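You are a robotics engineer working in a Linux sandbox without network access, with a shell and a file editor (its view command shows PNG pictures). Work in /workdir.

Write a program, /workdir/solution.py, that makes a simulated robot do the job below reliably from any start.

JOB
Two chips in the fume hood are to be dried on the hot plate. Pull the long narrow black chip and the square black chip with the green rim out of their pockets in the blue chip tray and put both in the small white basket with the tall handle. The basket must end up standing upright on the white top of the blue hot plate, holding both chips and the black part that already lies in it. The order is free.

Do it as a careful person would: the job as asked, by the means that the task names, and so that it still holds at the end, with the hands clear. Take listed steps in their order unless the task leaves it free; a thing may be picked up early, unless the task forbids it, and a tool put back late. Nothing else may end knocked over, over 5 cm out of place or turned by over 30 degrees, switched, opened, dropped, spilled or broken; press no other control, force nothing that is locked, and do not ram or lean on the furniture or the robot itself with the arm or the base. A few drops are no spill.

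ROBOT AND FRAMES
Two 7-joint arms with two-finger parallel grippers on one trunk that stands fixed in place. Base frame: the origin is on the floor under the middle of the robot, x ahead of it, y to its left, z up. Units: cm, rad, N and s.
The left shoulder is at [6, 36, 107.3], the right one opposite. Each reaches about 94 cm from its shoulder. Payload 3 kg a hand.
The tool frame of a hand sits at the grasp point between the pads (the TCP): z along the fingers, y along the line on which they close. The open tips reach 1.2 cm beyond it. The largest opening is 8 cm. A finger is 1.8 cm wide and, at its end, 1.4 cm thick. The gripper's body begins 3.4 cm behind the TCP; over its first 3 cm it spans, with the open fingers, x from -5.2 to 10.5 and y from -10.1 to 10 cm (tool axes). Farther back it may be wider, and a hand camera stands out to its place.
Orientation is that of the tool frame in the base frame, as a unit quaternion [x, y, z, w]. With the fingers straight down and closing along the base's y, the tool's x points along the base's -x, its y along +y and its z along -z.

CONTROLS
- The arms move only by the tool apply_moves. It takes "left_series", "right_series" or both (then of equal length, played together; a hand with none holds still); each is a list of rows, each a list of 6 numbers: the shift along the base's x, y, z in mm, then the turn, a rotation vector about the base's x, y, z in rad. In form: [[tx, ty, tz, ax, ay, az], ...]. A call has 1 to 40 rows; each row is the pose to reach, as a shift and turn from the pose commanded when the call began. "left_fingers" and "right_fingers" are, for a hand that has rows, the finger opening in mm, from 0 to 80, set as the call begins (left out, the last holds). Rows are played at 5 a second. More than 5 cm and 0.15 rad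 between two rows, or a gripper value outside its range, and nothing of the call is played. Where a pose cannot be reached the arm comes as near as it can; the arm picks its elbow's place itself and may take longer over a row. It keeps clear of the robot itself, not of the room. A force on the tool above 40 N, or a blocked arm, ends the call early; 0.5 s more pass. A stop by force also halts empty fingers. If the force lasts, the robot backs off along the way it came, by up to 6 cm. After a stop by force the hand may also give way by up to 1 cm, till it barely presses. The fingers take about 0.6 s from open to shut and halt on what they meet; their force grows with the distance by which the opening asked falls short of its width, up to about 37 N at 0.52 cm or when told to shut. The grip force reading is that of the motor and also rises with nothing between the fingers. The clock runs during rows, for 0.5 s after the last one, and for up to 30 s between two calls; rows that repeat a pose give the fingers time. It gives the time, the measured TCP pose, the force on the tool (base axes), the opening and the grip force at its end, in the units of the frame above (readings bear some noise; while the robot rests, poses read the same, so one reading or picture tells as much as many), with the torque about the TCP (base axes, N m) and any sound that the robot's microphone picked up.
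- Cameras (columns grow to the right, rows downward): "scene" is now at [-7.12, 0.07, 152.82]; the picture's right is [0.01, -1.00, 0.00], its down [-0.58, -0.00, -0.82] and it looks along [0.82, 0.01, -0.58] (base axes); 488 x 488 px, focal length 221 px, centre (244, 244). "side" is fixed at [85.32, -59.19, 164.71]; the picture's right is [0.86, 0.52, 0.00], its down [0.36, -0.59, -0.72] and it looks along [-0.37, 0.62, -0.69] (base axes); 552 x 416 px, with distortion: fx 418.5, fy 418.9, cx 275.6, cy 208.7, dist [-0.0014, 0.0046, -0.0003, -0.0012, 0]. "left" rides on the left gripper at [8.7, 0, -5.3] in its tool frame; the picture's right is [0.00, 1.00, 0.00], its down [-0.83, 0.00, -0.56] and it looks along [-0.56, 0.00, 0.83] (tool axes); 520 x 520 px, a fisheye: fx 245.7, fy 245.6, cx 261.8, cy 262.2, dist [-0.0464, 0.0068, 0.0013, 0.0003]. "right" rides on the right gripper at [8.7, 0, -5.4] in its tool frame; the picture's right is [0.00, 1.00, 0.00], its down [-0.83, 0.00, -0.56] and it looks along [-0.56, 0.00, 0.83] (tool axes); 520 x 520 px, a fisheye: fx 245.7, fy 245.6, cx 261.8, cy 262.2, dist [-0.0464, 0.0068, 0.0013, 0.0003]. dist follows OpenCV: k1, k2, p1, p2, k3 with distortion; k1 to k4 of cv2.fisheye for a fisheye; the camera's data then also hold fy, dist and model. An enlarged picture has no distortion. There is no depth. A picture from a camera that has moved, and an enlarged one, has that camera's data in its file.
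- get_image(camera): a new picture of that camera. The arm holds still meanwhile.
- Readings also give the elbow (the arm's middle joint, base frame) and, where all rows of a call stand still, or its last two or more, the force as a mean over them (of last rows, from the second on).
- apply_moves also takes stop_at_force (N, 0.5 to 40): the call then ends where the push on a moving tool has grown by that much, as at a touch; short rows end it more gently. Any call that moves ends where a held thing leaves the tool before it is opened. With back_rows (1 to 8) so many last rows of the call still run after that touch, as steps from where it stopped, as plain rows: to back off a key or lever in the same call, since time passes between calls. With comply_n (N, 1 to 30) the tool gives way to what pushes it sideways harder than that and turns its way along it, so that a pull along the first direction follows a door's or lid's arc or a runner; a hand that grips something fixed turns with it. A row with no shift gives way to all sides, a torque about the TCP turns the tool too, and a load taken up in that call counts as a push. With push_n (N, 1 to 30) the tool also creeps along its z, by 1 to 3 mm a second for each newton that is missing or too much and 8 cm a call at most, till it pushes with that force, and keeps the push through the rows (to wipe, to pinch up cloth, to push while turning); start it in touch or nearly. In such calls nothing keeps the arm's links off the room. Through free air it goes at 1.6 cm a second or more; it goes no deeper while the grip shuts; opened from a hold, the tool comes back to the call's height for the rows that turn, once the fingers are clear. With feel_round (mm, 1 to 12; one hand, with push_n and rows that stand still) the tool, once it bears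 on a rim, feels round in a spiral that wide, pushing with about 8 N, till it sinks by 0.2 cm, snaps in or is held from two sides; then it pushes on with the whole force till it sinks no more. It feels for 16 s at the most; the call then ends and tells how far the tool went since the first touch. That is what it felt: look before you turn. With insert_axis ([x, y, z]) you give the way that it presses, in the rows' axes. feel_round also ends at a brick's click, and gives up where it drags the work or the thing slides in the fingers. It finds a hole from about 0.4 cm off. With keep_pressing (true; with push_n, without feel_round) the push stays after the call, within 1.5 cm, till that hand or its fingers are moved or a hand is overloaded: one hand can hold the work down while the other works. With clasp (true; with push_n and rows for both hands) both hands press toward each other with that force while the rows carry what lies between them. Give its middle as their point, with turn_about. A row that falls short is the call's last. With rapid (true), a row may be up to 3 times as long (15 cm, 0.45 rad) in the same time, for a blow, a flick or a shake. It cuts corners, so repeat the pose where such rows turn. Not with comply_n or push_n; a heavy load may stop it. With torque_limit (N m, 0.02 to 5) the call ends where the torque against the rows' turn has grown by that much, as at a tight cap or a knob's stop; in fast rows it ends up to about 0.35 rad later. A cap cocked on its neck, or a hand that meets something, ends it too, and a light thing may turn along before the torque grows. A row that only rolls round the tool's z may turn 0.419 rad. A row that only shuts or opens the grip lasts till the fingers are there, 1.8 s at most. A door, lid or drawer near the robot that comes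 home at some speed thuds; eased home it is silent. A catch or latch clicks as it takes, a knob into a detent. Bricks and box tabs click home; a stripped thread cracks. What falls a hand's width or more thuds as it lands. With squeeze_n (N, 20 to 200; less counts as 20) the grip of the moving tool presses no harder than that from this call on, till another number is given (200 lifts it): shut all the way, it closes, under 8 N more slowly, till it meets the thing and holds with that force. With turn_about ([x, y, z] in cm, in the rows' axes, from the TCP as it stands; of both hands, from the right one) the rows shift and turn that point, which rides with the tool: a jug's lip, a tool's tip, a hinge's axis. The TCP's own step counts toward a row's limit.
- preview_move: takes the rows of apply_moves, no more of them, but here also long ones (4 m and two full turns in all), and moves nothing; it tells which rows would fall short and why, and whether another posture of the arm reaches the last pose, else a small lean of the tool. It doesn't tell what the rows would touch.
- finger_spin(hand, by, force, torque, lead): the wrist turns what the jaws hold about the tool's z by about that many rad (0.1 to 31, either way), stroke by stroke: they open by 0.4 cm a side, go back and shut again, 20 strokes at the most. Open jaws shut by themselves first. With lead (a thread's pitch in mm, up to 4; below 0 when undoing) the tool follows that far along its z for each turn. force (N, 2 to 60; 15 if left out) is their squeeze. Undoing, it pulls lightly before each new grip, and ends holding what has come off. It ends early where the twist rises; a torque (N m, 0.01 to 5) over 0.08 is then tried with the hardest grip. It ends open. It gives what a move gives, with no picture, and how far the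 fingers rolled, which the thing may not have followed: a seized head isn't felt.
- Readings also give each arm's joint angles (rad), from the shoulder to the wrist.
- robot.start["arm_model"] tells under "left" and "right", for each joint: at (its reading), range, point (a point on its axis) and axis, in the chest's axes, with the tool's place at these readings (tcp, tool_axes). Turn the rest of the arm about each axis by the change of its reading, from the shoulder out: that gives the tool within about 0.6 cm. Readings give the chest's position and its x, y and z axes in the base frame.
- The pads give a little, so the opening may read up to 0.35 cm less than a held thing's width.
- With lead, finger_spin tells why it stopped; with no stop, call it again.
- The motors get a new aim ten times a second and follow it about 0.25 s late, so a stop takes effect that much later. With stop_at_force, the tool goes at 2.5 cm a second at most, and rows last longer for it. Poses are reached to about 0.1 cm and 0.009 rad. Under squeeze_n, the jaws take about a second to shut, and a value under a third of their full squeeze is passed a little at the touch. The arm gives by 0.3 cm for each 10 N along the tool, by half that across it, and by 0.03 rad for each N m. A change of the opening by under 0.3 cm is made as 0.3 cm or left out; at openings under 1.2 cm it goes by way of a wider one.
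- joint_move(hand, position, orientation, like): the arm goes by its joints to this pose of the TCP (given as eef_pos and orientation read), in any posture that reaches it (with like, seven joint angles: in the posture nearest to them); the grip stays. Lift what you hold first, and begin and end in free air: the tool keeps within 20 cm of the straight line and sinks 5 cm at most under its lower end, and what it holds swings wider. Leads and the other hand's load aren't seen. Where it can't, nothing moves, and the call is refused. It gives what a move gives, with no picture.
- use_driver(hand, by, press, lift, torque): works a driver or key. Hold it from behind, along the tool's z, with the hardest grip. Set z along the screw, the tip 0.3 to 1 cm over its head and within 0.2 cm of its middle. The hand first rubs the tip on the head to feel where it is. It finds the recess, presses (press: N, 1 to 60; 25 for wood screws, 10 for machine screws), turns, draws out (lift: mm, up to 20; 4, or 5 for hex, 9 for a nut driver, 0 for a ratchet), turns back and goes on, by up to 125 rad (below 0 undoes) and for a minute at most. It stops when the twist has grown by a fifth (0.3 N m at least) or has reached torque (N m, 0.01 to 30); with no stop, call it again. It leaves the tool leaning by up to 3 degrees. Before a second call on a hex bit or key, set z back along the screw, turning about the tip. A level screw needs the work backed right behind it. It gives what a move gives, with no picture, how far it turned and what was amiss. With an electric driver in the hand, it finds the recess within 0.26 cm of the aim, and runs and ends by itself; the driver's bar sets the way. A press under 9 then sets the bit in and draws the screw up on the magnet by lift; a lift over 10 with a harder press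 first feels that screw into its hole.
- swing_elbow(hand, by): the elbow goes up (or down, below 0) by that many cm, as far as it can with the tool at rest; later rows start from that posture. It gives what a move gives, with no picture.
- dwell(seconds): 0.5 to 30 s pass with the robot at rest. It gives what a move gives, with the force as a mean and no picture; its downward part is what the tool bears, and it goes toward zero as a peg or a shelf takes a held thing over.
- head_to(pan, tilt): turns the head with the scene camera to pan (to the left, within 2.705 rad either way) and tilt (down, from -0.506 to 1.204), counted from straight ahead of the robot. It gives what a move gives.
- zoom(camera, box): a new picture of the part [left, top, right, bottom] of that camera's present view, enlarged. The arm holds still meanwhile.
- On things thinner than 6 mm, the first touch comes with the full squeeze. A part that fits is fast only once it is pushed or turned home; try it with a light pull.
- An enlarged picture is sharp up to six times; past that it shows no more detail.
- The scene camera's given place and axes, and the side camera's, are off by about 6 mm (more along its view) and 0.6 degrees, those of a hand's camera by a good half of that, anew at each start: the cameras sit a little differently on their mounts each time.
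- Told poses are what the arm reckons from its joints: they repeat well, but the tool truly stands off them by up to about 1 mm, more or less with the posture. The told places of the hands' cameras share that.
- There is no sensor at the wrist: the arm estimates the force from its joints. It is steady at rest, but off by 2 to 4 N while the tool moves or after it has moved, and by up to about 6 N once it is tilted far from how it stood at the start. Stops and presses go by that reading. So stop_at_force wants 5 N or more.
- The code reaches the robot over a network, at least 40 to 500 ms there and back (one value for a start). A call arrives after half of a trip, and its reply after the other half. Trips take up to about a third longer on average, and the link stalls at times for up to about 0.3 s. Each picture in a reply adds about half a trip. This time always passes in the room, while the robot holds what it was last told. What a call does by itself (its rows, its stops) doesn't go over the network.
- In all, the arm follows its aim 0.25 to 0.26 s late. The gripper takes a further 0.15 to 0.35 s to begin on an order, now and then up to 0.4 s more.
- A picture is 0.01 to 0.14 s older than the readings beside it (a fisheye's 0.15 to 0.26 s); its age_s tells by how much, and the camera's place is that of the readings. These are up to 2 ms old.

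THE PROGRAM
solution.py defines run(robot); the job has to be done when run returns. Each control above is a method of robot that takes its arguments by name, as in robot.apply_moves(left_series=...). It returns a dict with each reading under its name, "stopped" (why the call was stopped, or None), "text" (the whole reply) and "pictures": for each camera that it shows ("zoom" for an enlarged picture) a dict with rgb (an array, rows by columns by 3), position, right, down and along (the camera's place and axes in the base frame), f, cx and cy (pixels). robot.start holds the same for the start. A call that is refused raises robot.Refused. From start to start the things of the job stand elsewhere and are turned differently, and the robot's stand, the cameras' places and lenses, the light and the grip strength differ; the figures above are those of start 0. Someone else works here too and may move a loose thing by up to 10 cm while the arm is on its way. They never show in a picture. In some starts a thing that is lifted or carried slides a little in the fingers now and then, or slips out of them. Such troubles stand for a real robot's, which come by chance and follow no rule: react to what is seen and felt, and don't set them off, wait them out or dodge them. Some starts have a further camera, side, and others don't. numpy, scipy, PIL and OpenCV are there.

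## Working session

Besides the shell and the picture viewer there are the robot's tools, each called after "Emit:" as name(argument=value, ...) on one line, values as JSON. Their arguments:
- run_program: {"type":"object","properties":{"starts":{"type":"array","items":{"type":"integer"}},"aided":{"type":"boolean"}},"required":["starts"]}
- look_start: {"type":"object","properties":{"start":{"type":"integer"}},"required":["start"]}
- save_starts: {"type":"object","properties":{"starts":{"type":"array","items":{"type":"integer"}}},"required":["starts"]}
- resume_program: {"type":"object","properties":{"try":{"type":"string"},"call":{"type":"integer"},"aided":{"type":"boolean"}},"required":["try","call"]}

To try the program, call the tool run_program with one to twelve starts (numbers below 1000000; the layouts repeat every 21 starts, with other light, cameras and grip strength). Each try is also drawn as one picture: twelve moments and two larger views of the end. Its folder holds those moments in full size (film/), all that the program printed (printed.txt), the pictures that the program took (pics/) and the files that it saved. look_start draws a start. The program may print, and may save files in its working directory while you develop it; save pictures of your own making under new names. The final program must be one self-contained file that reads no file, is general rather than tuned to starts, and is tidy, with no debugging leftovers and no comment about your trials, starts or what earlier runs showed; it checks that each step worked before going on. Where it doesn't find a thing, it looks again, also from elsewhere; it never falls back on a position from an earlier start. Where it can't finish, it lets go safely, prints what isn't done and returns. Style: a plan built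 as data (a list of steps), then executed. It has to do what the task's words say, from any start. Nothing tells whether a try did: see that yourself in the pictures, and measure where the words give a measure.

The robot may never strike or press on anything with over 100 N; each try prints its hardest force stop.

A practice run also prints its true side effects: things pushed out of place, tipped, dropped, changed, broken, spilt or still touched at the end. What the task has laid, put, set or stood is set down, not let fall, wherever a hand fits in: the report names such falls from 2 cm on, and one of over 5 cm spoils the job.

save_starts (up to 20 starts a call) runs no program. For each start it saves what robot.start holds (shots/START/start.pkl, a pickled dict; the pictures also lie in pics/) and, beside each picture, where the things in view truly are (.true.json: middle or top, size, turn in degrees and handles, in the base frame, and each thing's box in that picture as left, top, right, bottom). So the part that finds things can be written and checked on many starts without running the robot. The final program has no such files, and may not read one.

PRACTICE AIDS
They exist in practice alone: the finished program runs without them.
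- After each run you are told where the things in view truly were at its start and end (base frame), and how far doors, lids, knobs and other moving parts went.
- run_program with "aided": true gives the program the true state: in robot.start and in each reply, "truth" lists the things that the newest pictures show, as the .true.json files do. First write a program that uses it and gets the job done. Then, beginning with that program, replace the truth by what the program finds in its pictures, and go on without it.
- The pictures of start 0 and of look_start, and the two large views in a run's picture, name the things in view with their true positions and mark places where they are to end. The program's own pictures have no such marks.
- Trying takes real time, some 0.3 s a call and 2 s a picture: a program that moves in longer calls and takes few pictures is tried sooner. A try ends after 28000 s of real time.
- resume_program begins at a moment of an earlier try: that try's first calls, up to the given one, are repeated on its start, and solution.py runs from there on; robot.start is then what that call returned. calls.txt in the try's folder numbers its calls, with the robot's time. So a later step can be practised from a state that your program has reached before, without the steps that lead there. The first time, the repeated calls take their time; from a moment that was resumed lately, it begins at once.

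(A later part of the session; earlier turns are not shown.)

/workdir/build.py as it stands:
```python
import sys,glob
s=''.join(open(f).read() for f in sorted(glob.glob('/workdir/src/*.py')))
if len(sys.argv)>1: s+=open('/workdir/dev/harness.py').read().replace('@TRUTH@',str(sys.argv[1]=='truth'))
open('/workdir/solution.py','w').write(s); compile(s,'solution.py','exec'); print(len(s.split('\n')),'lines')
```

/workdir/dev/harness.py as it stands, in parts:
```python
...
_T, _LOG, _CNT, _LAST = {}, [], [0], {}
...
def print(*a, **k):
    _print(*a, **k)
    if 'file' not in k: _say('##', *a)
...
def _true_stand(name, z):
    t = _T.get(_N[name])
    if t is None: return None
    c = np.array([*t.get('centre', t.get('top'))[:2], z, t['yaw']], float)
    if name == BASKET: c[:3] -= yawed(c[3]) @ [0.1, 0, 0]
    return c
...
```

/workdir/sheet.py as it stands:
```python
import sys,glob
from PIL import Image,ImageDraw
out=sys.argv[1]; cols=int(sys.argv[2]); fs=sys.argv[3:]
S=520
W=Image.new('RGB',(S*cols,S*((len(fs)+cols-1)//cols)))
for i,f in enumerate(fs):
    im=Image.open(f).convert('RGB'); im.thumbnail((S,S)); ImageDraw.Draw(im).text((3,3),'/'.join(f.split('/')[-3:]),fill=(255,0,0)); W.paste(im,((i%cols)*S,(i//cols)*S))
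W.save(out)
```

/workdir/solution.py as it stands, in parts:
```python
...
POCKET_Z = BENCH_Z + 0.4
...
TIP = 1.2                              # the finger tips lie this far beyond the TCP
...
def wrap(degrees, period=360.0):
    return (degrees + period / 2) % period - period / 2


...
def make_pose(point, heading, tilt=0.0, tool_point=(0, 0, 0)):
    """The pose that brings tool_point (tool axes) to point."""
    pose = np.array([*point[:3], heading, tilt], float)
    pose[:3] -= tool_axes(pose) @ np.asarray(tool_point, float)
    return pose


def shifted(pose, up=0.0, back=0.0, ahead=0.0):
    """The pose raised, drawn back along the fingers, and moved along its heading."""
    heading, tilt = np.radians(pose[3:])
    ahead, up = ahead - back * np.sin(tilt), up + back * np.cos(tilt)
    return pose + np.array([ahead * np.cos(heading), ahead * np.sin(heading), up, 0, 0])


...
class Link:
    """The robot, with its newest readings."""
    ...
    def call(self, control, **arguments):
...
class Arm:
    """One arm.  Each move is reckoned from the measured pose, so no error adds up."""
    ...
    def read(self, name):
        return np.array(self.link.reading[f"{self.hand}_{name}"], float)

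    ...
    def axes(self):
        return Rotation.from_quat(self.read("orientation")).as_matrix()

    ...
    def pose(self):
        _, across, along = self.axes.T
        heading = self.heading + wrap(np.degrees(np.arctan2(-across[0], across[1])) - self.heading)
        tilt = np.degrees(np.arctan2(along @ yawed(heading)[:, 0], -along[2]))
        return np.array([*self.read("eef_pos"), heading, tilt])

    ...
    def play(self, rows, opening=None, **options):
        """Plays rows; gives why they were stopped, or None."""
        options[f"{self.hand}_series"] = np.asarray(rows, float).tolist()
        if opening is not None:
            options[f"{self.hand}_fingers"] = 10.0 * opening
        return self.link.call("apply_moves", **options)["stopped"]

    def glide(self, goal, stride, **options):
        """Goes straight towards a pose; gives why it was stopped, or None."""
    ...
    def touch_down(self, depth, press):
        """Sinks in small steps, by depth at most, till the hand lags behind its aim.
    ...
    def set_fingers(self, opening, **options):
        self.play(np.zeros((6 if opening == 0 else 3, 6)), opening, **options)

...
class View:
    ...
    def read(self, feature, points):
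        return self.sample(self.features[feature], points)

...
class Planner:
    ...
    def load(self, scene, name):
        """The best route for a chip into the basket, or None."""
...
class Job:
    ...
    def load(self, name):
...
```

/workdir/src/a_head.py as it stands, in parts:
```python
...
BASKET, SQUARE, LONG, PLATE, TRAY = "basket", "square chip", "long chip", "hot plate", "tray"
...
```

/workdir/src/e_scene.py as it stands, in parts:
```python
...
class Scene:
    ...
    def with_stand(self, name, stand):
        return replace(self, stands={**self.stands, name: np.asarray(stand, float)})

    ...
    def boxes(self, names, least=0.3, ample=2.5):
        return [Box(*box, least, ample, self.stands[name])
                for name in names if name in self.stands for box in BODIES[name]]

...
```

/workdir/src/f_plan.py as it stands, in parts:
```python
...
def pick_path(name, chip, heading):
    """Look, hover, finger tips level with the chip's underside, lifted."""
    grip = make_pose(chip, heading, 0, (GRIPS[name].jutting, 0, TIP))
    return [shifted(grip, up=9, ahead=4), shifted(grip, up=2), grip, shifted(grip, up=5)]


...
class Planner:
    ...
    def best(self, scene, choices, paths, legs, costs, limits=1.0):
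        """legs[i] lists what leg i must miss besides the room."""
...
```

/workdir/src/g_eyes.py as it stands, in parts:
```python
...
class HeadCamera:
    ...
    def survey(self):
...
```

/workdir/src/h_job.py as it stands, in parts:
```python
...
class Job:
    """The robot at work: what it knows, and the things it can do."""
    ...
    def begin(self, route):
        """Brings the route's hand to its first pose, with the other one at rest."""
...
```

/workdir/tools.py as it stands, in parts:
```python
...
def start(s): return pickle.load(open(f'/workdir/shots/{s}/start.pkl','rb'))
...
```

```bash
cd /workdir; for r in 003_start0 004_start13 005_start13 006_start6 007_start7; do echo == $r; ls runs/$r; cut -c1-220 runs/$r/printed.txt | head -50; done
```

```text
== 003_start0
calls.txt
film
film.png
pics
printed.txt
solution.py
<class 'list'> ['Refused', 'start']
go left [ 36.  30. 120.] -> [36.03, 30.05, 119.96] F [0.8, 0.1, -1.5] w 8.0 g 0.1 el [-10.0, 42.6, 135.01] q [0.342, -0.812, -0.101, 2.447, -0.07, 1.504, 0.276] stop None pics []
time: 3.4
left_eef_pos: [36.03, 30.05, 119.96]
left_orientation: [0.0, 1.0, -0.002, 0.0]
left_wrist_force: [0.8, 0.1, -1.5]
left_wrist_torque: [0.08, -0.14, -0.06]
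left_gripper_width: 8.0
left_grasp_force: 0.1
left_joint angles: [0.342, -0.812, -0.101, 2.447, -0.07, 1.504, 0.276]
left_elbow: [-10.0, 42.6, 135.01]
right_eef_pos: [37.83, -30.3, 131.42]
right_orientation: [0.0, 1.0, 0.0, 0.002]
right_wrist_force: [0.0, -2.5, 1.6]
right_wrist_torque: [0.22, 0.2, 0.1]
right_gripper_width: 8.0
right_grasp_force: 0.1
right_joint angles: [0.047, -0.665, 0.079, 2.058, 0.049, 1.744, 0.117]
right_elbow: [-7.01, -35.98, 137.19]
left joints allow a turn about the tool's z of: [5.061, -3.142]
chest position: [0.01, -0.01, 107.29]
chest axes: [[1.0, 0.0, -0.0001], [0.0, 1.0, 0.0001], [0.0001, -0.0001, 1.0]]
head pan, tilt: [0.007, 0.614]
go right [ 38. -10. 108.] -> [37.96, -9.98, 107.92] F [1.3, 0.1, 1.6] w 8.0 g 0.0 el [-2.49, -33.49, 138.7] q [0.161, -0.475, 0.482, 2.477, 0.237, 1.103, 0.489] stop None pics []
go right [ 60.  -6. 100.] -> [60.0, -5.95, 99.98] F [-1.9, -0.9, 0.9] w 8.0 g 0.1 el [22.28, -31.02, 135.12] q [0.08, 0.311, 0.464, 1.883, -0.162, 0.99, 0.613] stop None pics []
{'position': array([ 51.33,  -5.98, 105.34]), 'right': array([-0.0021,  1.    , -0.0011]), 'down': array([0.8281, 0.0024, 0.5605]), 'along': array([ 5.605e-01,  3.000e-04, -8.281e-01]), 'f': 347.6, 'cx': 262.0, 'cy': 340
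1.41 times; it has an f, cx and cy of its own
go right [ 57.5 -11.   92. ] -> [57.49, -10.99, 92.0] F [-0.4, -0.8, 0.8] w 4.0 g 0.2 el [22.4, -32.01, 135.31] q [0.033, 0.3, 0.426, 2.126, -0.178, 0.75, 0.571] stop None pics []
go right [ 54.5 -11.  108. ] -> [54.46, -10.97, 108.0] F [-0.1, 0.0, 1.0] w 8.0 g 0.1 el [12.92, -32.19, 139.0] q [0.014, -0.014, 0.461, 2.059, 0.007, 1.094, 0.469] stop None pics []
go right [ 53.6 -30.6 108. ] -> [53.62, -30.58, 107.99] F [1.0, -0.8, -0.8] w 8.0 g 0.0 el [7.41, -34.31, 139.88] q [-0.131, -0.215, 0.232, 2.281, 0.058, 1.072, 0.066] stop None pics []
== 004_start13
calls.txt
film
film.png
pics
printed.txt
solution.py
go left [ 30.  36. 120.] -> [30.01, 35.98, 119.96] F [0.4, -1.5, 0.4] w 7.99 g 0.0 el [-15.51, 46.01, 129.8] q [0.365, -1.061, -0.208, 2.548, -0.18, 1.642, 0.246] stop None pics []
go right [ 30. -10. 118.] -> [30.02, -10.01, 118.02] F [0.5, -1.0, -0.4] w 7.99 g 0.1 el [-10.99, -34.6, 135.1] q [0.15, -0.764, 0.496, 2.386, 0.335, 1.464, 0.485] stop None pics []
go right [ 30.  -5. 118.] -> [30.04, -4.95, 117.97] F [0.4, -0.5, -0.5] w 4.0 g 0.0 el [-20.69, -33.62, 125.99] q [0.14, -1.126, 0.824, 2.655, 0.283, 0.841, 0.681] stop None pics []
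go right [ 30.  -5. 118.] -> [30.02, -4.98, 118.0] F [1.3, 0.0, -0.9] w 4.0 g 0.2 el [-14.49, -40.8, 132.19] q [0.447, -0.906, 0.581, 2.658, -0.19, 0.827, -0.532] stop None pics []
go right [ 30.  -5. 118.] -> [30.03, -4.98, 117.98] F [0.7, -1.3, -1.9] w 0.0 g 23.0 el [-17.9, -37.5, 129.58] q [0.29, -1.004, 0.71, 2.665, 0.028, 0.812, 0.087] stop None pics []
== 005_start13
calls.txt
film
film.png
pics
printed.txt
solution.py
go left [ 30.  36. 120.] -> [30.01, 35.98, 119.96] F [0.4, -1.5, 0.4] w 7.99 g 0.0 el [-15.51, 46.01, 129.8] q [0.365, -1.061, -0.208, 2.548, -0.18, 1.642, 0.246] stop None pics []
go right [ 35. -15. 112.] -> [34.97, -14.96, 111.95] F [0.3, -0.7, 0.1] w 7.99 g 0.1 el [-8.59, -34.6, 136.52] q [0.134, -0.691, 0.414, 2.531, 0.271, 1.271, 0.379] stop None pics []
go left [ 35.  15. 112.] -> [34.99, 14.98, 111.94] F [0.0, -1.4, -2.1] w 7.99 g 0.0 el [2.81, 65.3, 121.5] q [1.232, -1.26, -0.96, 2.927, -0.138, 0.625, -0.979] stop None pics []
go right [ 35. -15. 112.] -> [34.97, -14.99, 112.0] F [-0.7, 0.3, -0.4] w 4.0 g 0.1 el [-8.71, -34.7, 136.39] q [0.134, -0.693, 0.412, 2.532, 0.271, 1.271, 0.377] stop None pics []
go right [ 35. -15. 112.] -> [35.0, -14.98, 111.97] F [-0.2, -0.5, -0.4] w 4.0 g 0.0 el [-5.0, -40.9, 137.6] q [0.496, -0.632, 0.11, 2.538, 0.07, 1.234, -1.012] stop None pics []
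go left [ 30.  36. 120.] -> [29.98, 36.01, 119.96] F [0.0, -0.5, 1.0] w 7.99 g 0.0 el [-15.58, 45.82, 129.82] q [0.356, -1.059, -0.202, 2.548, -0.178, 1.642, 0.248] stop None pics []
go right [ 35. -15. 105.] -> [35.01, -14.98, 104.97] F [0.3, -0.1, 0.5] w 4.0 g 0.0 el [-7.0, -34.41, 137.21] q [0.157, -0.628, 0.449, 2.672, 0.291, 1.072, 0.389] stop None pics []
go right [ 57.5 -16.   92. ] -> [57.53, -16.0, 91.97] F [0.4, -0.2, -1.3] w 4.0 g 0.1 el [21.2, -33.31, 136.09] q [-0.04, 0.248, 0.414, 2.197, -0.152, 0.728, 0.478] stop None pics []
go right [ 57.5 -16.   90. ] -> [57.49, -15.94, 89.98] F [0.1, 0.4, 0.4] w 4.0 g 0.1 el [22.3, -33.18, 135.51] q [-0.028, 0.286, 0.4, 2.204, -0.18, 0.682, 0.497] stop None pics []
go right [ 57.5 -16.   89.7] -> [57.52, -15.99, 89.72] F [0.8, 0.0, 0.9] w 4.0 g 0.2 el [22.39, -33.29, 135.39] q [-0.028, 0.291, 0.398, 2.206, -0.183, 0.677, 0.501] stop None pics []
go right [ 57.5 -16.   89.6] -> [57.51, -15.97, 89.59] F [0.5, -0.4, 1.0] w 4.0 g 0.0 el [22.5, -33.2, 135.3] q [-0.026, 0.295, 0.396, 2.206, -0.185, 0.674, 0.501] stop None pics []
go right [ 57.5 -16.   89.5] -> [57.5, -15.96, 89.49] F [0.3, -0.4, 0.6] w 4.0 g 0.0 el [22.6, -33.18, 135.3] q [-0.026, 0.297, 0.396, 2.206, -0.187, 0.672, 0.503] stop None pics []
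go right [ 57.5 -16.   89.4] -> [57.53, -15.97, 89.43] F [-0.3, -0.4, 1.2] w 4.0 g 0.1 el [22.6, -33.18, 135.3] q [-0.026, 0.298, 0.396, 2.206, -0.187, 0.67, 0.503] stop None pics []
go right [ 57.5 -16.   89.3] -> [57.54, -15.97, 89.42] F [-0.6, -0.2, 3.1] w 4.0 g 0.1 el [22.6, -33.29, 135.3] q [-0.026, 0.298, 0.396, 2.206, -0.185, 0.668, 0.501] stop None pics []
go right [ 57.5 -16.   89.2] -> [57.55, -15.96, 89.42] F [-1.5, -0.7, 5.3] w 4.0 g 0.1 el [22.6, -33.29, 135.3] q [-0.028, 0.298, 0.396, 2.208, -0.185, 0.665, 0.499] stop None pics []
go right [ 57.5 -16.   89.1] -> [57.57, -15.95, 89.41] F [-2.0, -1.1, 7.4] w 4.0 g 0.0 el [22.71, -33.3, 135.29] q [-0.028, 0.298, 0.396, 2.206, -0.185, 0.665, 0.499] stop None pics []
go right [ 57.5 -16.   89. ] -> [57.57, -15.94, 89.41] F [-0.2, -0.8, 9.0] w 4.0 g 0.0 el [22.6, -33.3, 135.29] q [-0.026, 0.298, 0.396, 2.208, -0.185, 0.661, 0.501] stop None pics []
go right [ 57.5 -16.   89. ] -> [57.58, -15.95, 89.4] F [-0.3, -0.1, 9.0] w 3.4 g 17.2 el [22.6, -33.3, 135.29] q [-0.026, 0.298, 0.394, 2.21, -0.187, 0.658, 0.503] stop None pics []
time: 45.2
left_eef_pos: [29.98, 35.99, 119.96]
left_orientation: [-0.001, 1.0, 0.001, 0.001]
left_wrist_force: [0.4, -0.4, -0.1]
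left_mean force: [0.47, -0.38, -0.09]
left_wrist_torque: [-0.07, 0.04, 0.14]
left_gripper_width: 7.99
left_grasp_force: 0.1
left_joint angles: [0.356, -1.059, -0.202, 2.548, -0.178, 1.641, 0.246]
left_elbow: [-15.49, 45.8, 129.81]
right_eef_pos: [57.58, -15.95, 89.4]
right_orientation: [0.001, 1.0, 0.001, 0.003]
right_wrist_force: [-0.3, -0.1, 9.0]
right_mean force: [-0.4, -0.13, 9.12]
right_wrist_torque: [-0.03, -0.03, -0.04]
right_gripper_width: 3.4
right_grasp_force: 17.2
right_joint angles: [-0.026, 0.298, 0.394, 2.21, -0.187, 0.658, 0.503]
right_elbow: [22.6, -33.3, 135.29]
right joints allow a turn about the tool's z of: [1.745, -4.712]
chest position: [-0.02, -0.02, 107.3]
chest axes: [[1.0, 0.0, 0.0002], [0.0, 1.0, 0.0], [-0.0002, 0.0, 1.0]]
head pan, tilt: [0.126, 0.59]
go right [ 57.5 -16.   92. ] -> [57.51, -16.01, 92.01] F [-0.6, -0.6, -0.8] w 3.4 g 18.0 el [20.99, -33.3, 136.2] q [-0.037, 0.243, 0.41, 2.204, -0.147, 0.717, 0.475] stop None pics []
{'name': 'ball grid chip', 'centre': [57.5, -16.0, 90.7], 'size': [3.5, 3.5, 0.4], 'yaw': -90.0, 'tilt': 0, 'foot_top_z': [90.5, 90.9]} {'name': 'chip tray', 'centre': [60.0, -10.7, 87.8], 'size': [16.0, 11.0, 0.7], 'yaw
== 006_start6
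calls.txt
film
film.png
pics
printed.txt
solution.py
go left [ 25.  40. 118.] -> [25.04, 40.02, 117.95] F [-2.1, -1.9, 0.7] w 8.0 g 0.0 el [-18.8, 49.8, 123.37] q [0.419, -1.297, -0.307, 2.649, -0.3, 1.77, 0.274] stop None pics []
go right [ 25. -25. 112.] -> [25.03, -25.03, 111.95] F [0.0, 1.0, 0.0] w 8.0 g 0.0 el [-16.2, -49.2, 127.29] q [0.534, -1.166, -0.009, 2.813, -0.007, 1.494, 0.531] stop None pics []
{'stopped': None, 'text': 'right hand would fall short: row 2, 3 (row 2: the arm is stretched; short by 23.8 cm and 0.0 rad; no clear posture reaches the last pose from here; it does with the tool turned by [0.367, -0.36
go right [ 54.3  -22.29 107.2 ] -> [54.29, -22.29, 107.16] F [2.6, -3.0, 0.0] w 4.99 g 0.0 el [4.5, -37.79, 139.9] q [0.396, -0.316, -0.133, 2.595, -0.295, 0.356, 0.374] stop None pics []
go right [ 57.27 -21.87 102.  ] -> [57.25, -21.88, 101.95] F [0.6, -2.9, 1.9] w 4.99 g 0.0 el [10.3, -35.49, 139.69] q [0.367, -0.124, -0.129, 2.555, -0.33, 0.199, 0.403] stop None pics []
go right [ 57.27 -21.87 102.  ] -> [57.25, -21.9, 101.95] F [0.6, -2.8, 1.9] w 2.37 g 34.4 el [10.3, -35.49, 139.69] q [0.367, -0.124, -0.129, 2.557, -0.332, 0.199, 0.405] stop None pics []
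go right [ 57.27 -21.87 113.5 ] -> [57.28, -21.84, 113.51] F [2.8, -1.6, -2.9] w 2.37 g 33.7 el [4.61, -37.79, 139.9] q [0.41, -0.314, -0.131, 2.421, -0.218, 0.524, 0.297] stop None pics []
{'name': 'dipping basket', 'centre': [54.2, -22.3, 106.8], 'size': [7.2, 7.0, 15.5], 'yaw': 8.0, 'tilt': 0, 'foot_top_z': [99.0, 114.5]}
go right [ 63.01  23.09 113.5 ] -> [63.02, 22.99, 113.42] F [1.3, -2.5, 0.2] w 2.37 g 33.9 el [23.8, -17.4, 127.39] q [0.77, 0.654, 0.113, 1.119, -0.387, 0.934, 0.656] stop None pics []
{'name': 'dipping basket', 'centre': [60.1, 21.9, 106.7], 'size': [7.2, 7.0, 15.5], 'yaw': 20.0, 'tilt': 0, 'foot_top_z': [99.0, 114.5]}
go right [ 63.01  23.09 110.5 ] -> [63.03, 23.11, 111.44] F [2.0, -2.4, 1.0] w 2.37 g 34.2 el [24.0, -17.3, 127.18] q [0.77, 0.661, 0.108, 1.155, -0.394, 0.892, 0.672] stop stopped in row 10 (right hand): the force on th
time: 24.3
left_eef_pos: [25.03, 39.99, 117.98]
left_orientation: [-0.001, 1.0, 0.002, -0.001]
left_wrist_force: [-1.3, 1.7, -0.3]
left_wrist_torque: [-0.32, -0.18, 0.14]
left_gripper_width: 8.0
left_grasp_force: 0.0
left_joint angles: [0.419, -1.295, -0.304, 2.649, -0.3, 1.77, 0.276]
left_elbow: [-18.8, 49.69, 123.5]
right_eef_pos: [63.03, 23.11, 111.44]
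right_orientation: [-0.168, 0.951, 0.045, 0.254]
right_wrist_force: [2.0, -2.4, 1.0]
right_wrist_torque: [0.16, 0.24, 0.37]
right_gripper_width: 2.37
right_grasp_force: 34.2
right_joint angles: [0.77, 0.661, 0.108, 1.155, -0.394, 0.892, 0.672]
right_elbow: [24.0, -17.3, 127.18]
right joints allow a turn about the tool's z of: [1.571, -4.538]
chest position: [-0.01, -0.0, 107.29]
chest axes: [[1.0, 0.0, 0.0], [0.0, 1.0, 0.0], [0.0, 0.0, 1.0]]
head pan, tilt: [-0.033, 0.632]
stopped in row 10 (right hand): the force on the tool changed by as much as was asked; the commanded pose now lies on the row's line, as far along as the tool got
go right [ 63.03  23.11 111.44] -> [63.03, 23.1, 111.44] F [2.0, -2.5, 0.6] w 4.98 g 0.0 el [24.0, -17.3, 127.18] q [0.77, 0.661, 0.108, 1.155, -0.394, 0.892, 0.672] stop None pics []
go right [ 59.27  21.74 118.37] -> [59.27, 21.72, 118.33] F [0.7, -1.5, -1.2] w 4.98 g 0.0 el [21.2, -19.5, 130.99] q [0.784, 0.503, 0.124, 1.237, -0.382, 0.974, 0.675] stop None pics []
{'name': 'dipping basket', 'centre': [60.2, 22.1, 104.7], 'size': [7.2, 7.0, 15.5], 'yaw': 20.0, 'tilt': 0, 'foot_top_z': [97.0, 112.5]}
go right [ 25. -35. 112.] -> [56.09, 16.15, 117.32] F [0.7, -1.4, 0.7] w 4.98 g 0.1 el [17.71, -23.92, 135.3] q [0.738, 0.29, 0.129, 1.56, -0.347, 0.908, 0.703] stop stopped in row 4 (right hand): the arm was blocked (ha
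go left [ 54.36  19.95 109.  ] -> [45.22, 26.21, 111.77] F [-1.6, 0.2, -0.4] w 8.0 g 0.0 el [-1.39, 42.51, 138.4] q [0.531, -0.55, -0.23, 2.498, -0.211, 1.096, 0.654] stop None pics []
go left [ 55.47  24.11 109.  ] -> [46.3, 30.46, 111.77] F [-2.0, -0.2, 0.8] w 8.0 g 0.0 el [-1.0, 46.59, 137.41] q [0.679, -0.607, -0.489, 2.496, -0.274, 1.094, -0.183] stop None pics []
go left [ 57.89  17.47 109.  ] -> [47.08, 28.09, 111.73] F [-0.4, -0.4, 2.4] w 8.0 g 0.1 el [-0.09, 43.39, 138.48] q [0.583, -0.527, -0.339, 2.471, -0.237, 1.07, 0.387] stop None pics []
{'name': 'dipping basket', 'centre': [60.2, 22.1, 104.7], 'size': [7.2, 7.0, 15.5], 'yaw': 20.0, 'tilt': 0, 'foot_top_z': [97.0, 112.5]} {'name': 'power module', 'centre': [60.1, 22.0, 98.1], 'size': [4.8, 3.2, 1.4], 'ya
== 007_start7
calls.txt
film
film.png
pics
printed.txt
solution.py
go left [ 22.  20. 125.] -> [21.99, 19.98, 124.98] F [1.3, 0.2, -0.8] w 8.01 g 0.1 el [-13.3, 48.21, 130.71] q [0.597, -1.028, 0.093, 2.416, 0.082, 1.749, 0.658] stop None pics []
go right [ 22. -20. 125.] -> [22.01, -19.99, 125.03] F [0.2, -0.1, 1.5] w 8.01 g 0.1 el [-13.01, -48.49, 130.69] q [0.613, -1.026, 0.084, 2.414, 0.073, 1.749, 0.67] stop None pics []
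go left [ 22.  40. 100.] -> [21.98, 34.93, 106.29] F [0.6, -0.9, 0.9] w 8.01 g 0.0 el [-21.49, 51.29, 115.99] q [0.436, -1.548, -0.274, 3.033, -0.274, 1.651, 0.408] stop None pics []
go right [ 22. -40. 100.] -> [22.01, -34.98, 106.24] F [-0.8, 0.7, 0.2] w 8.01 g 0.0 el [-21.1, -52.1, 115.71] q [0.461, -1.555, -0.291, 3.033, -0.291, 1.658, 0.431] stop None pics []
time: 8.8
left_eef_pos: [22.0, 34.9, 106.31]
left_orientation: [0.0, 1.0, 0.0, 0.0]
left_wrist_force: [0.3, -1.4, -0.8]
left_wrist_torque: [0.23, 0.13, 0.03]
left_gripper_width: 8.01
left_grasp_force: 0.1
left_joint angles: [0.438, -1.546, -0.272, 3.033, -0.272, 1.651, 0.408]
left_elbow: [-21.49, 51.29, 115.99]
right_eef_pos: [22.01, -34.96, 106.27]
right_orientation: [0.0, 1.0, 0.0, 0.0]
right_wrist_force: [-0.6, 0.9, 0.0]
right_wrist_torque: [-0.2, 0.01, 0.03]
right_gripper_width: 8.01
right_grasp_force: 0.0
right_joint angles: [0.461, -1.553, -0.291, 3.032, -0.291, 1.658, 0.431]
right_elbow: [-21.1, -52.1, 115.71]
chest position: [0.0, -0.0, 107.31]
chest axes: [[1.0, 0.0, 0.0], [0.0, 1.0, 0.0], [0.0, 0.0, 1.0]]
head pan, tilt: [0.0, 0.6] []
time: 10.5
left_eef_pos: [22.0, 34.9, 106.31]
left_orientation: [0.0, 1.0, 0.0, 0.0]
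left_wrist_force: [0.3, -1.3, -0.8]
left_wrist_torque: [0.23, 0.13, 0.03]
left_gripper_width: 8.01
left_grasp_force: 0.0
left_joint angles: [0.438, -1.546, -0.272, 3.033, -0.272, 1.651, 0.408]
left_elbow: [-21.49, 51.29, 115.99]
right_eef_pos: [22.01, -34.96, 106.27]
right_orientation: [0.0, 1.0, 0.0, 0.0]
right_wrist_force: [-0.6, 0.9, 0.0]
right_wrist_torque: [-0.2, 0.01, 0.03]
right_gripper_width: 8.01
right_grasp_force: 0.1
right_joint angles: [0.461, -1.553, -0.291, 3.032, -0.291, 1.658, 0.431]
right_elbow: [-21.1, -52.1, 115.71]
chest position: [0.0, -0.0, 107.31]
chest axes: [[1.0, 0.0, 0.0], [0.0, 1.0, 0.0], [0.0, 0.0, 1.0]]
head pan, tilt: [0.798, 0.499] []
time: 12.8
left_eef_pos: [22.0, 34.9, 106.31]
left_orientation: [0.0, 1.0, 0.0, 0.0]
left_wrist_force: [0.0, -1.3, -0.6]
left_wrist_torque: [0.22, 0.1, 0.02]
left_gripper_width: 8.01
```

View /workdir/runs/010_start42/pics/043_right.png

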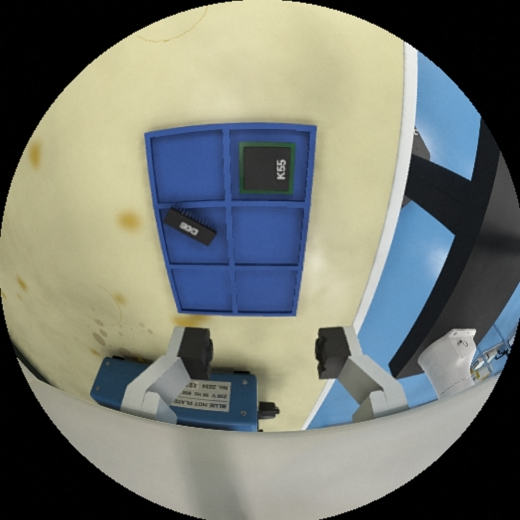

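```bash
cd /workdir; sed -n 28,42p runs/010_start42/calls.txt | cut -c1-200
cat > mkexp.py <<'E'
import sys,glob
s=''.join(open(f).read() for f in sorted(glob.glob('/workdir/src/*.py')))
s+=open('/workdir/dev/harness.py').read().replace('@TRUTH@','True')
s+=open(sys.argv[1]).read()
open('/workdir/solution.py','w').write(s); compile(s,'solution.py','exec')
E
cat > dev/e1.py <<'E'

import pickle
def run(robot):
    if 'arm_model' not in robot.start: robot.start['arm_model']=pickle.load(open('/workdir/shots/0/start.pkl','rb'))['arm_model']
    link=Link(robot); arm=Arm(link,'right'); arm.heading=90
    def chip():
        link.call('get_image',camera='right'); t=_T['ball grid chip']; return np.array([*t['centre'],t['yaw']]),t['tilt']
    for jut,press,close in [(0,0.08,0),(0,0.35,0),(0.6,0.35,0),(1.15,0.35,0),(1.15,0.35,3.4),(1.15,0.08,3.4),(0,0.08,3.4),(1.15,0.7,0)]:
        c,_=chip(); c[2]=POCKET_Z
        low=make_pose(c,90+wrap(c[3],90),0,(jut,0,TIP))
        arm.glide(shifted(low,up=2),2); arm.set_fingers(4.6); arm.glide(shifted(low,up=0.55),0.5)
        arm.touch_down(1.3,press)
        f=arm.read('wrist_force'); tq=arm.read('wrist_torque'); ax=arm.axes[:,2]
        arm.set_fingers(close,squeeze_n=20); arm.play(np.zeros((2,6)))
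        w0,g0,z0=arm.opening,arm.read('grasp_force'),arm.pose[2]; c1,_=chip()
        place=arm.pose
        st=arm.glide(shifted(place,up=1.2),0.3)
        c2,t2=chip()
        print(jut,press,close,'F',f,'T',tq,'ax',(ax*100).round(1),'w',w0,g0,'z',z0,c1,'->',bool(st),arm.opening,c2,t2)
        if not st: arm.glide(shifted(place,up=0.05),0.3)
        arm.set_fingers(4.6); arm.glide(shifted(place,up=2),1)
E
python3 mkexp.py dev/e1.py
```

```text
28 39.9 s zoom
29 40.7 s zoom
30 45.3 s joint_move
31 47.0 s joint_move
32 48.4 s joint_move
33 51.2 s joint_move
34 53.2 s apply_moves
35 53.5 s get_image
36 55.6 s apply_moves
37 57.2 s apply_moves
38 58.5 s apply_moves
39 59.9 s apply_moves
40 60.9 s apply_moves
41 63.4 s apply_moves
42 64.5 s apply_moves
```

Emit:
resume_program(try="010_start42", call=34, aided=true)

```text
start 42: the program ran to its end; ended at 204 s after 117 calls; force stops 0; side effects: none; picture: runs/011_start42/film.png
truly, at the start (base frame, cm): long chip middle [62.7, -7.2, 88.5], turned -35.0 degrees; dipping basket middle [65.6, -30.6, 95.2], turned -19.0 degrees; ball grid chip middle [57.5, -11.0, 88.1], turned -90.0 degrees; blue hot plate top top [70.0, 22.0, 97.0], turned -90.0 degrees; blue hot plate heat dial middle [56.7, 15.6, 92.2], turned to 0.0 degrees (shut 0.0, open 240.0); blue hot plate power switch middle [57.2, 29.4, 92.5], turned to -13.0 degrees (shut -13.0, open 13.0)
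truly, at the end (base frame, cm): long chip middle [62.9, -6.3, 88.3], turned -5.0 degrees; dipping basket middle [65.6, -30.6, 95.2], turned -19.0 degrees; ball grid chip middle [58.2, -10.5, 88.1], turned -91.0 degrees; blue hot plate top top [70.0, 22.0, 97.0], turned -90.0 degrees; chip tray middle [60.4, -5.5, 87.8], turned -90.0 degrees; power module middle [65.5, -30.6, 88.6], turned -19.0 degrees; blue hot plate heat dial middle [56.7, 15.6, 92.2], turned to 0.0 degrees (shut 0.0, open 240.0); blue hot plate plug middle [44.8, 62.4, 103.0], turned -90.0 degrees; blue hot plate middle [69.0, 22.0, 92.2], turned -90.0 degrees; blue hot plate power switch middle [57.2, 29.4, 92.5], turned to -13.0 degrees (shut -13.0, open 13.0); blue hot plate cord middle [54.0, 48.3, 89.6]; beaker middle [80.0, -48.0, 92.3], turned -90.0 degrees
truly, parts that move: blue hot plate heat dial turns from 0 (shut) to 240 (open) degrees: 0 at the start, 0 to 0 on the way, 0 at the end; blue hot plate power switch turns from -13 (shut) to 13 (open) degrees: -13 at the start, -13 to -13 on the way, -13 at the end
0 0.08 0 F [0.2 0.  2.8] T [-0.11 -0.02  0.  ] ax [  -0.    -0.3 -100. ] w 3.4 19.1 z 89.42 [ 57.6 -11.   88.1 -90. ] -> True 2.05 [ 57.6 -10.9  88.1 -90. ] 0
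0 0.35 0 F [-2.5 -1.3  9.4] T [-0.04 -0.23  0.03] ax [   0.     0.3 -100. ] w 3.4 18.8 z 89.39 [ 57.7 -10.8  88.1 -90. ] -> False 3.4 [ 57.6 -10.9  88.9 -90. ] 0
0.6 0.35 0 F [-1.6 -1.5  9. ] T [-0.09  0.03 -0.12] ax [   0.1    0.1 -100. ] w 3.4 18.4 z 89.4 [ 57.8 -10.8  88.1 -89. ] -> False 3.4 [ 57.7 -10.8  88.9 -89. ] 0
1.15 0.35 0 F [-1.4 -1.1  5.8] T [-0.02 -0.23 -0.02] ax [   1.     0.1 -100. ] w 3.8 17.9 z 89.33 [ 58.1 -10.8  88.1 -89. ] -> True 2.67 [ 57.  -10.8  88.5 -89. ] 5
1.15 0.35 3.4 F [-1.2 -1.4 10.4] T [-0.17 -0.19 -0.09] ax [   1.     0.4 -100. ] w 3.83 17.4 z 89.3 [ 56.7 -10.8  88.1 -90. ] -> True 3.23 [ 56.3 -10.8  88.4 -90. ] 7
1.15 0.08 3.4 F [ 1.4 -0.8  2.8] T [ 0.02 -0.09 -0.03] ax [   0.7    0.4 -100. ] w 3.43 0.1 z 89.52 [ 58.4 -10.5  88.1 -91. ] -> False 3.43 [ 58.4 -10.5  88.1 -91. ] 0
0 0.08 3.4 F [ 0.3 -0.6  2.7] T [ 0.14  0.01 -0.16] ax [  -0.1    0.4 -100. ] w 3.4 27.9 z 89.41 [ 58.4 -10.5  88.1 -91. ] -> False 3.43 [ 58.3 -10.5  88.1 -91. ] 0
1.15 0.7 0 F [-2.2 -1.9 15.1] T [-0.09  0.03 -0.06] ax [   0.     0.3 -100. ] w 3.4 17.3 z 89.41 [ 58.4 -10.3  88.1 -91. ] -> True 2.81 [ 58.2 -10.5  88.1 -91. ] 0
```

```bash
cd /workdir; ls runs/004_start13/pics runs/005_start13/pics | grep png | tr '\n' ' '; cat runs/005_start13/solution.py | tail -50; ls pics
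```

```text
000_left.png 000_right.png 000_scene.png 000_side.png 006_scene.png 007_zoom.png 008_scene.png 009_zoom.png 010_right.png 011_zoom.png 014_scene.png 015_zoom.png 016_scene.png 017_zoom.png 018_right.png 019_zoom.png 021_scene.png 022_zoom.png 023_scene.png 024_zoom.png 025_right.png 026_zoom.png 000_left.png 000_right.png 000_scene.png 000_side.png 007_left.png 008_zoom.png 009_left.png 010_zoom.png 013_left.png 014_zoom.png 015_left.png 016_zoom.png 033_right.png 034_zoom.png 037_right.png 038_zoom.png 040_right.png 041_zoom.png 042_side.png 043_zoom.png         a={h+'_series':rows}
        if fingers is not None: a[h+'_fingers']=fingers
        r=s.r.apply_moves(**a,**kw); s.upd(r)
        if r['stopped']:
            s.p[h]=np.array(r[h+'_eef_pos']); s.R[h]=Rot.from_quat(r[h+'_orientation']).as_matrix()
        else: s.p[h]=p; s.R[h]=R
        if say: print('go',h,p.round(2),'->',r[h+'_eef_pos'],'F',r[h+'_wrist_force'],'w',r[h+'_gripper_width'],'g',r[h+'_grasp_force'],'el',r[h+'_elbow'],'q',r[h+'_joint angles'],'stop',r['stopped'],'pics',list(r.get('pictures',{})))
        return r
    def pic(s,c):
        r=s.r.get_image(camera=c); s.upd(r); return r['pictures'][c]
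    def zoom(s,c,box):
        r=s.r.zoom(camera=c,box=[int(b) for b in box]); s.upd(r); return r['pictures']['zoom']
    def zoom_at(s,c,P,half):
        im=s.pic(c); u=proj(im,np.array([P]))[0]
        return s.zoom(c,[u[0]-half,u[1]-half,u[0]+half,u[1]+half])
def proj(c,P):
    d=np.asarray(P,float)-c['position']
    x,y,z=d@c['right'],d@c['down'],d@c['along']
    if c.get('model')=='fisheye':
        r=np.hypot(x,y); t=np.arctan2(r,z); k=c['dist']
        td=t*(1+k[0]*t**2+k[1]*t**4+k[2]*t**6+k[3]*t**8); a=td/np.maximum(r,1e-9)
    else: a=1/z
    return np.stack([c['cx']+c['f']*x*a,c['cy']+c.get('fy',c['f'])*y*a],-1)
def run(robot):
    x=X(robot); T=x.T
    x.go('left',[30,36,120],DOWN)
    x.go('right',[35,-15,112],DOWN)
    x.go('left',[35,15,112],Rx(-56)@Rz(-90)@DOWN)
    P=np.array([35,-15,112.])
    for yaw,f in((0,40),(90,40)):
        R=Rz(yaw)@DOWN
        x.go('right',P,R,fingers=f,hold=5)
        x.zoom_at('left',P-R[:,2]*12,130)
        x.zoom_at('left',P-R[:,2]*2,45)
    x.go('left',[30,36,120],DOWN)
    x.go('right',[35,-15,105],DOWN)
    g=np.array(T['ball grid chip']['centre'])
    x.go('right',[g[0],g[1],92],DOWN,fingers=41)
    x.go('right',[g[0],g[1],90],DOWN)
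    for z in np.arange(89.7,88.6,-0.1):
        r=x.go('right',[g[0],g[1],z],DOWN,hold=2)
        if r['right_wrist_force'][2]>8: break
    x.zoom_at('right',g,60)
    r=x.go('right',x.p['right'],fingers=0,hold=8,squeeze_n=20)
    print(r['text'])
    x.zoom_at('right',g,60)
    x.go('right',x.p['right']+[0,0,3],step=0.5)
    x.zoom_at('right',g+[0,0,3],60)
    x.zoom_at('side',g+[0,0,3],35)
    print(x.T['ball grid chip'],x.T.get('chip tray'))
a.png
s1.png
s2.png
sheet_left.png
sheet_right.png
sheet_scene.png
sheet_side.png
```

```bash
cd /workdir; p=runs/005_start13/pics; python3 sheet.py pics/a.png 3 $p/010_zoom.png $p/016_zoom.png $p/034_zoom.png $p/038_zoom.png $p/041_zoom.png $p/043_zoom.png
```

```text
(no output)
```

View /workdir/pics/a.png

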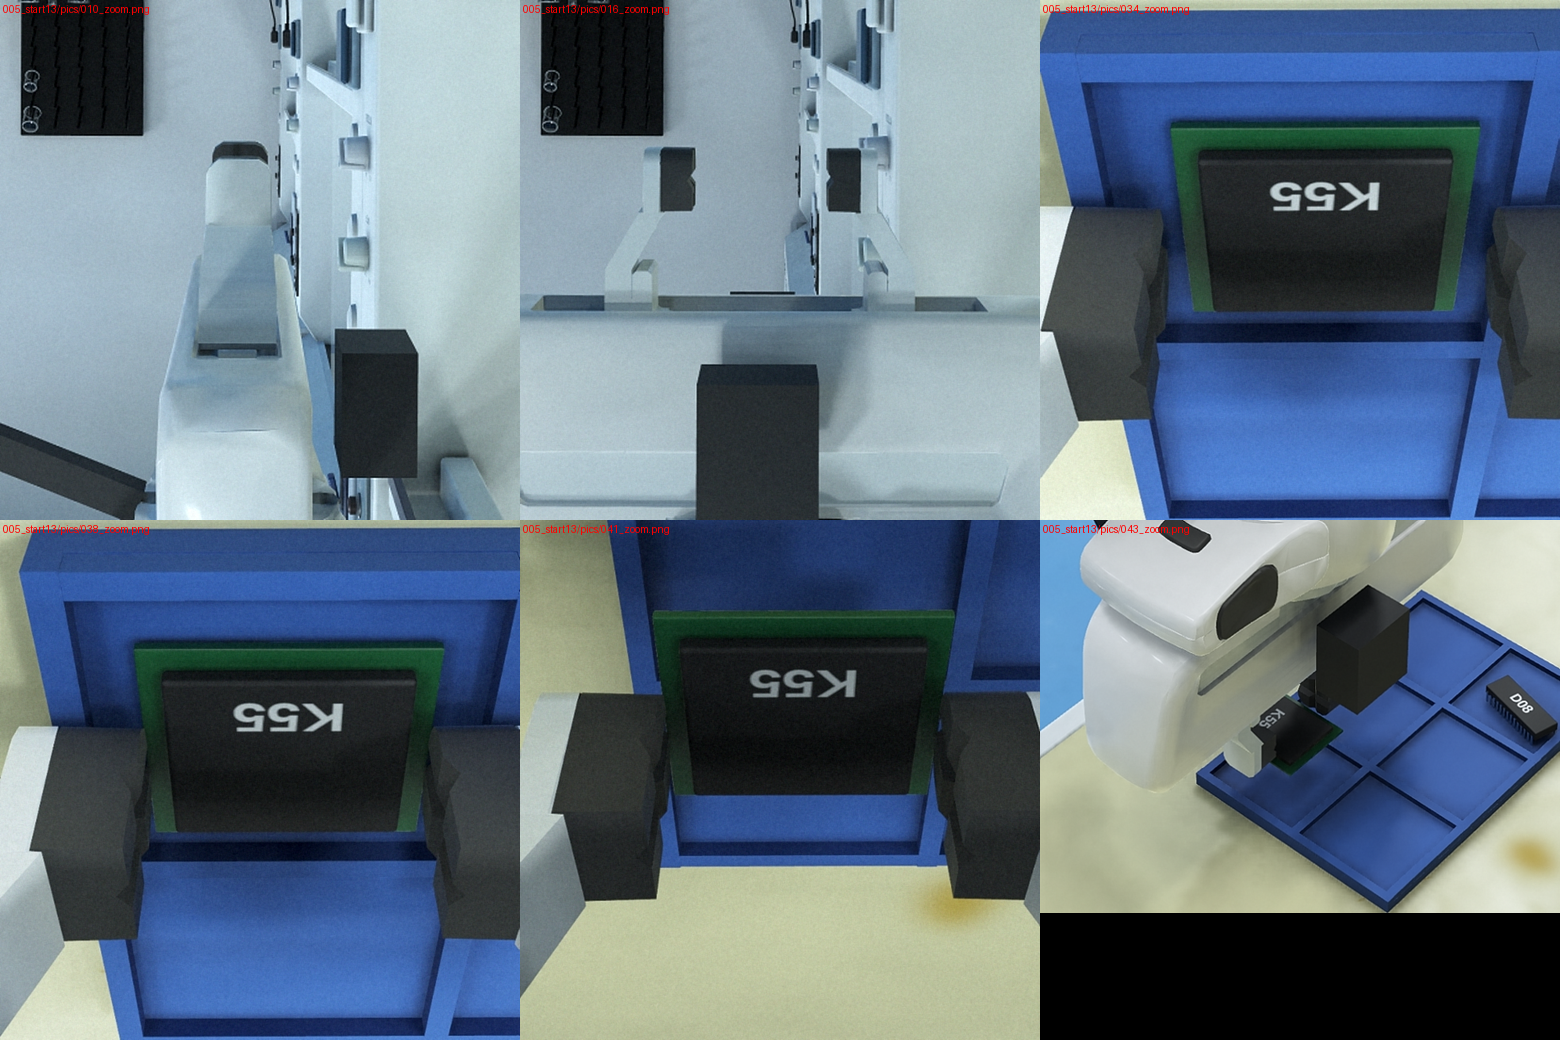

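```bash
cd /workdir; cat > dev/e2.py <<'E'

import pickle
def run(robot):
    if 'arm_model' not in robot.start: robot.start['arm_model']=pickle.load(open('/workdir/shots/0/start.pkl','rb'))['arm_model']
    link=Link(robot); arm=Arm(link,'right'); arm.heading=90
    def tray():
        link.call('get_image',camera='right'); t=_T['chip tray']; return np.array([*t['centre'],t['yaw']])
    t=tray()
    for op in (2.0,2.4,2.8,3.2,3.6,4.0,4.4,4.8,5.2,5.6,6.0):
        c=t+[-2.65,0,0,0]; c[2]=POCKET_Z
        low=make_pose(c,90,0,(0,0,TIP))
        arm.glide(shifted(low,up=1.0),2); arm.set_fingers(op); arm.glide(shifted(low,up=0.6),0.5)
        out=[]
        arm.touch_down(1.3,0.15); out.append((arm.pose[2],arm.read('wrist_force')[2]))
        for k in range(2):
            arm.play([[0,0,-2,0,0,0]]*3); out.append((arm.pose[2],arm.read('wrist_force')[2]))
        t=tray()
        print(op,arm.opening,'x',arm.pose[0],[(float(a),float(b)) for a,b in out],'T',arm.read('wrist_torque'),'tray',t[:2],(arm.axes[:2,2]*100).round(1))
    arm.glide(shifted(low,up=3.0),2)
E
python3 mkexp.py dev/e2.py
```

```text
(no output)
```

Emit:
resume_program(try="010_start42", call=34, aided=true)

```text
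start 42: the program ran to its end; ended at 187 s after 110 calls; force stops 0; side effects: none; picture: runs/012_start42/film.png
truly, at the start (base frame, cm): long chip middle [62.7, -7.2, 88.5], turned -35.0 degrees; dipping basket middle [65.6, -30.6, 95.2], turned -19.0 degrees; ball grid chip middle [57.5, -11.0, 88.1], turned -90.0 degrees; blue hot plate top top [70.0, 22.0, 97.0], turned -90.0 degrees; blue hot plate heat dial middle [56.7, 15.6, 92.2], turned to 0.0 degrees (shut 0.0, open 240.0); blue hot plate power switch middle [57.2, 29.4, 92.5], turned to -13.0 degrees (shut -13.0, open 13.0)
truly, at the end (base frame, cm): long chip middle [63.3, -6.8, 88.5], turned -60.0 degrees; dipping basket middle [65.6, -30.6, 95.2], turned -19.0 degrees; ball grid chip middle [57.2, -10.8, 88.1], turned -90.0 degrees; blue hot plate top top [70.0, 22.0, 97.0], turned -90.0 degrees; chip tray middle [59.7, -5.8, 87.8], turned -90.0 degrees; blue hot plate heat dial middle [56.7, 15.6, 92.2], turned to 0.0 degrees (shut 0.0, open 240.0); power module middle [65.5, -30.6, 88.6], turned -19.0 degrees; blue hot plate middle [69.0, 22.0, 92.2], turned -90.0 degrees; blue hot plate plug middle [44.8, 62.4, 103.0], turned -90.0 degrees; blue hot plate power switch middle [57.2, 29.4, 92.5], turned to -13.0 degrees (shut -13.0, open 13.0); blue hot plate cord middle [54.0, 48.3, 89.6]
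truly, parts that move: blue hot plate heat dial turns from 0 (shut) to 240 (open) degrees: 0 at the start, 0 to 0 on the way, 0 at the end; blue hot plate power switch turns from -13 (shut) to 13 (open) degrees: -13 at the start, -13 to -13 on the way, -13 at the end
2.0 2.01 x 57.35 [(89.14, 5.4), (89.14, 7.6), (89.14, 12.3)] T [-0.13  0.06  0.03] tray [60. -6.] [0. 0.]
2.4 2.41 x 57.37 [(89.41, 4.7), (89.4, 6.7), (89.39, 10.8)] T [-0.14  0.06 -0.24] tray [60. -6.] [0.3 0.8]
2.8 2.81 x 57.41 [(89.43, 2.1), (89.42, 6.8), (89.4, 10.7)] T [-0.12  0.   -0.21] tray [60. -6.] [0.4 0.1]
3.2 3.2 x 57.41 [(89.41, 1.5), (89.4, 6.1), (89.38, 10.7)] T [-0.05  0.06 -0.23] tray [59.9 -6. ] [ 0.3 -0. ]
3.6 3.6 x 57.27 [(89.39, 3.6), (89.38, 7.8), (89.37, 10.2)] T [-0.15  0.23 -0.15] tray [59.9 -5.9] [ 0.3 -0. ]
4.0 3.99 x 57.31 [(89.41, 4.5), (89.4, 6.9), (89.4, 11.0)] T [-0.04 -0.07 -0.27] tray [59.9 -5.9] [0.3 0. ]
4.4 4.39 x 57.32 [(89.42, 3.2), (89.41, 7.5), (89.4, 11.9)] T [-0.05  0.   -0.15] tray [59.8 -5.9] [ 0. -0.]
4.8 4.82 x 57.17 [(89.4, 5.4), (89.4, 7.4), (89.39, 11.6)] T [-0.22  0.1  -0.15] tray [59.8 -5.9] [ 0.1 -0.1]
5.2 5.21 x 57.18 [(89.41, 4.4), (89.4, 8.6), (89.39, 13.3)] T [-0.19  0.05 -0.14] tray [59.8 -5.9] [ 0.3 -0. ]
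5.6 5.61 x 57.24 [(89.39, 4.6), (89.38, 7.1), (89.36, 11.8)] T [-0.09  0.38  0.01] tray [59.8 -5.8] [-1.1  0. ]
6.0 6.01 x 57.18 [(89.09, 4.4), (89.08, 6.6), (89.06, 10.5)] T [-0.15 -0.27 -0.07] tray [59.7 -5.8] [ 2. -0.]
```

```bash
cd /workdir; cat > dev/e3.py <<'E'

def run(robot):
    job=Job(robot); job.survey()
    sc=job.scene.with_stand(SQUARE,_true_stand(SQUARE,POCKET_Z)); job.scene=sc
    c=sc.stands[SQUARE]
    ch=[(h,) for h in (0,90,-90,180)]
    paths=[pick_path(SQUARE,c,h) for h, in ch]
    route=job.planner.best(sc,ch,paths,[sc.boxes([BASKET])]*3,np.array([0,.1,.1,.2]))
    arm=job.begin(route); link=job.link; h=route.choice[0]
    def chip():
        link.call('get_image',camera=arm.hand); t=_T['ball grid chip']; return np.array([*t['centre'],t['yaw']]),t['tilt']
    c,_=chip(); out=[]
    for press,sq in [(0.35,20),(0.55,20),(0.8,20),(0.35,200),(0.55,200),(0.8,200),(0.35,20),(0.55,20),(0.8,20)]:
        c[2]=POCKET_Z
        low=make_pose(c,h+wrap(c[3],90),0,(0,0,TIP))
        arm.glide(shifted(low,up=1.2),2,opening=4.0); arm.glide(shifted(low,up=0.55),0.5)
        arm.touch_down(1.3,press)
        f=arm.read('wrist_force')[2]; z=arm.pose[2]
        arm.set_fingers(0,squeeze_n=sq)
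        w0,g0,z0=arm.opening,arm.read('grasp_force'),arm.pose[2]
        place=arm.pose
        st=arm.glide(shifted(place,up=0.8+press),0.3)
        if not st: st=arm.glide(shifted(arm.pose,ahead=-3),1) or arm.glide(shifted(arm.pose,ahead=3),1)
        print(press,sq,'F',f,'z',z,z0,'w',w0,g0,'->','FAIL' if st else 'ok',arm.opening)
        if not st: arm.glide(shifted(place,up=0.05),0.3)
        arm.set_fingers(4.0); arm.glide(shifted(place,up=1.2),1); c,_=chip()
    print(arm.hand,h,c,_T['chip tray']['centre'])
E
python3 mkexp.py dev/e3.py
```

```text
(no output)
```

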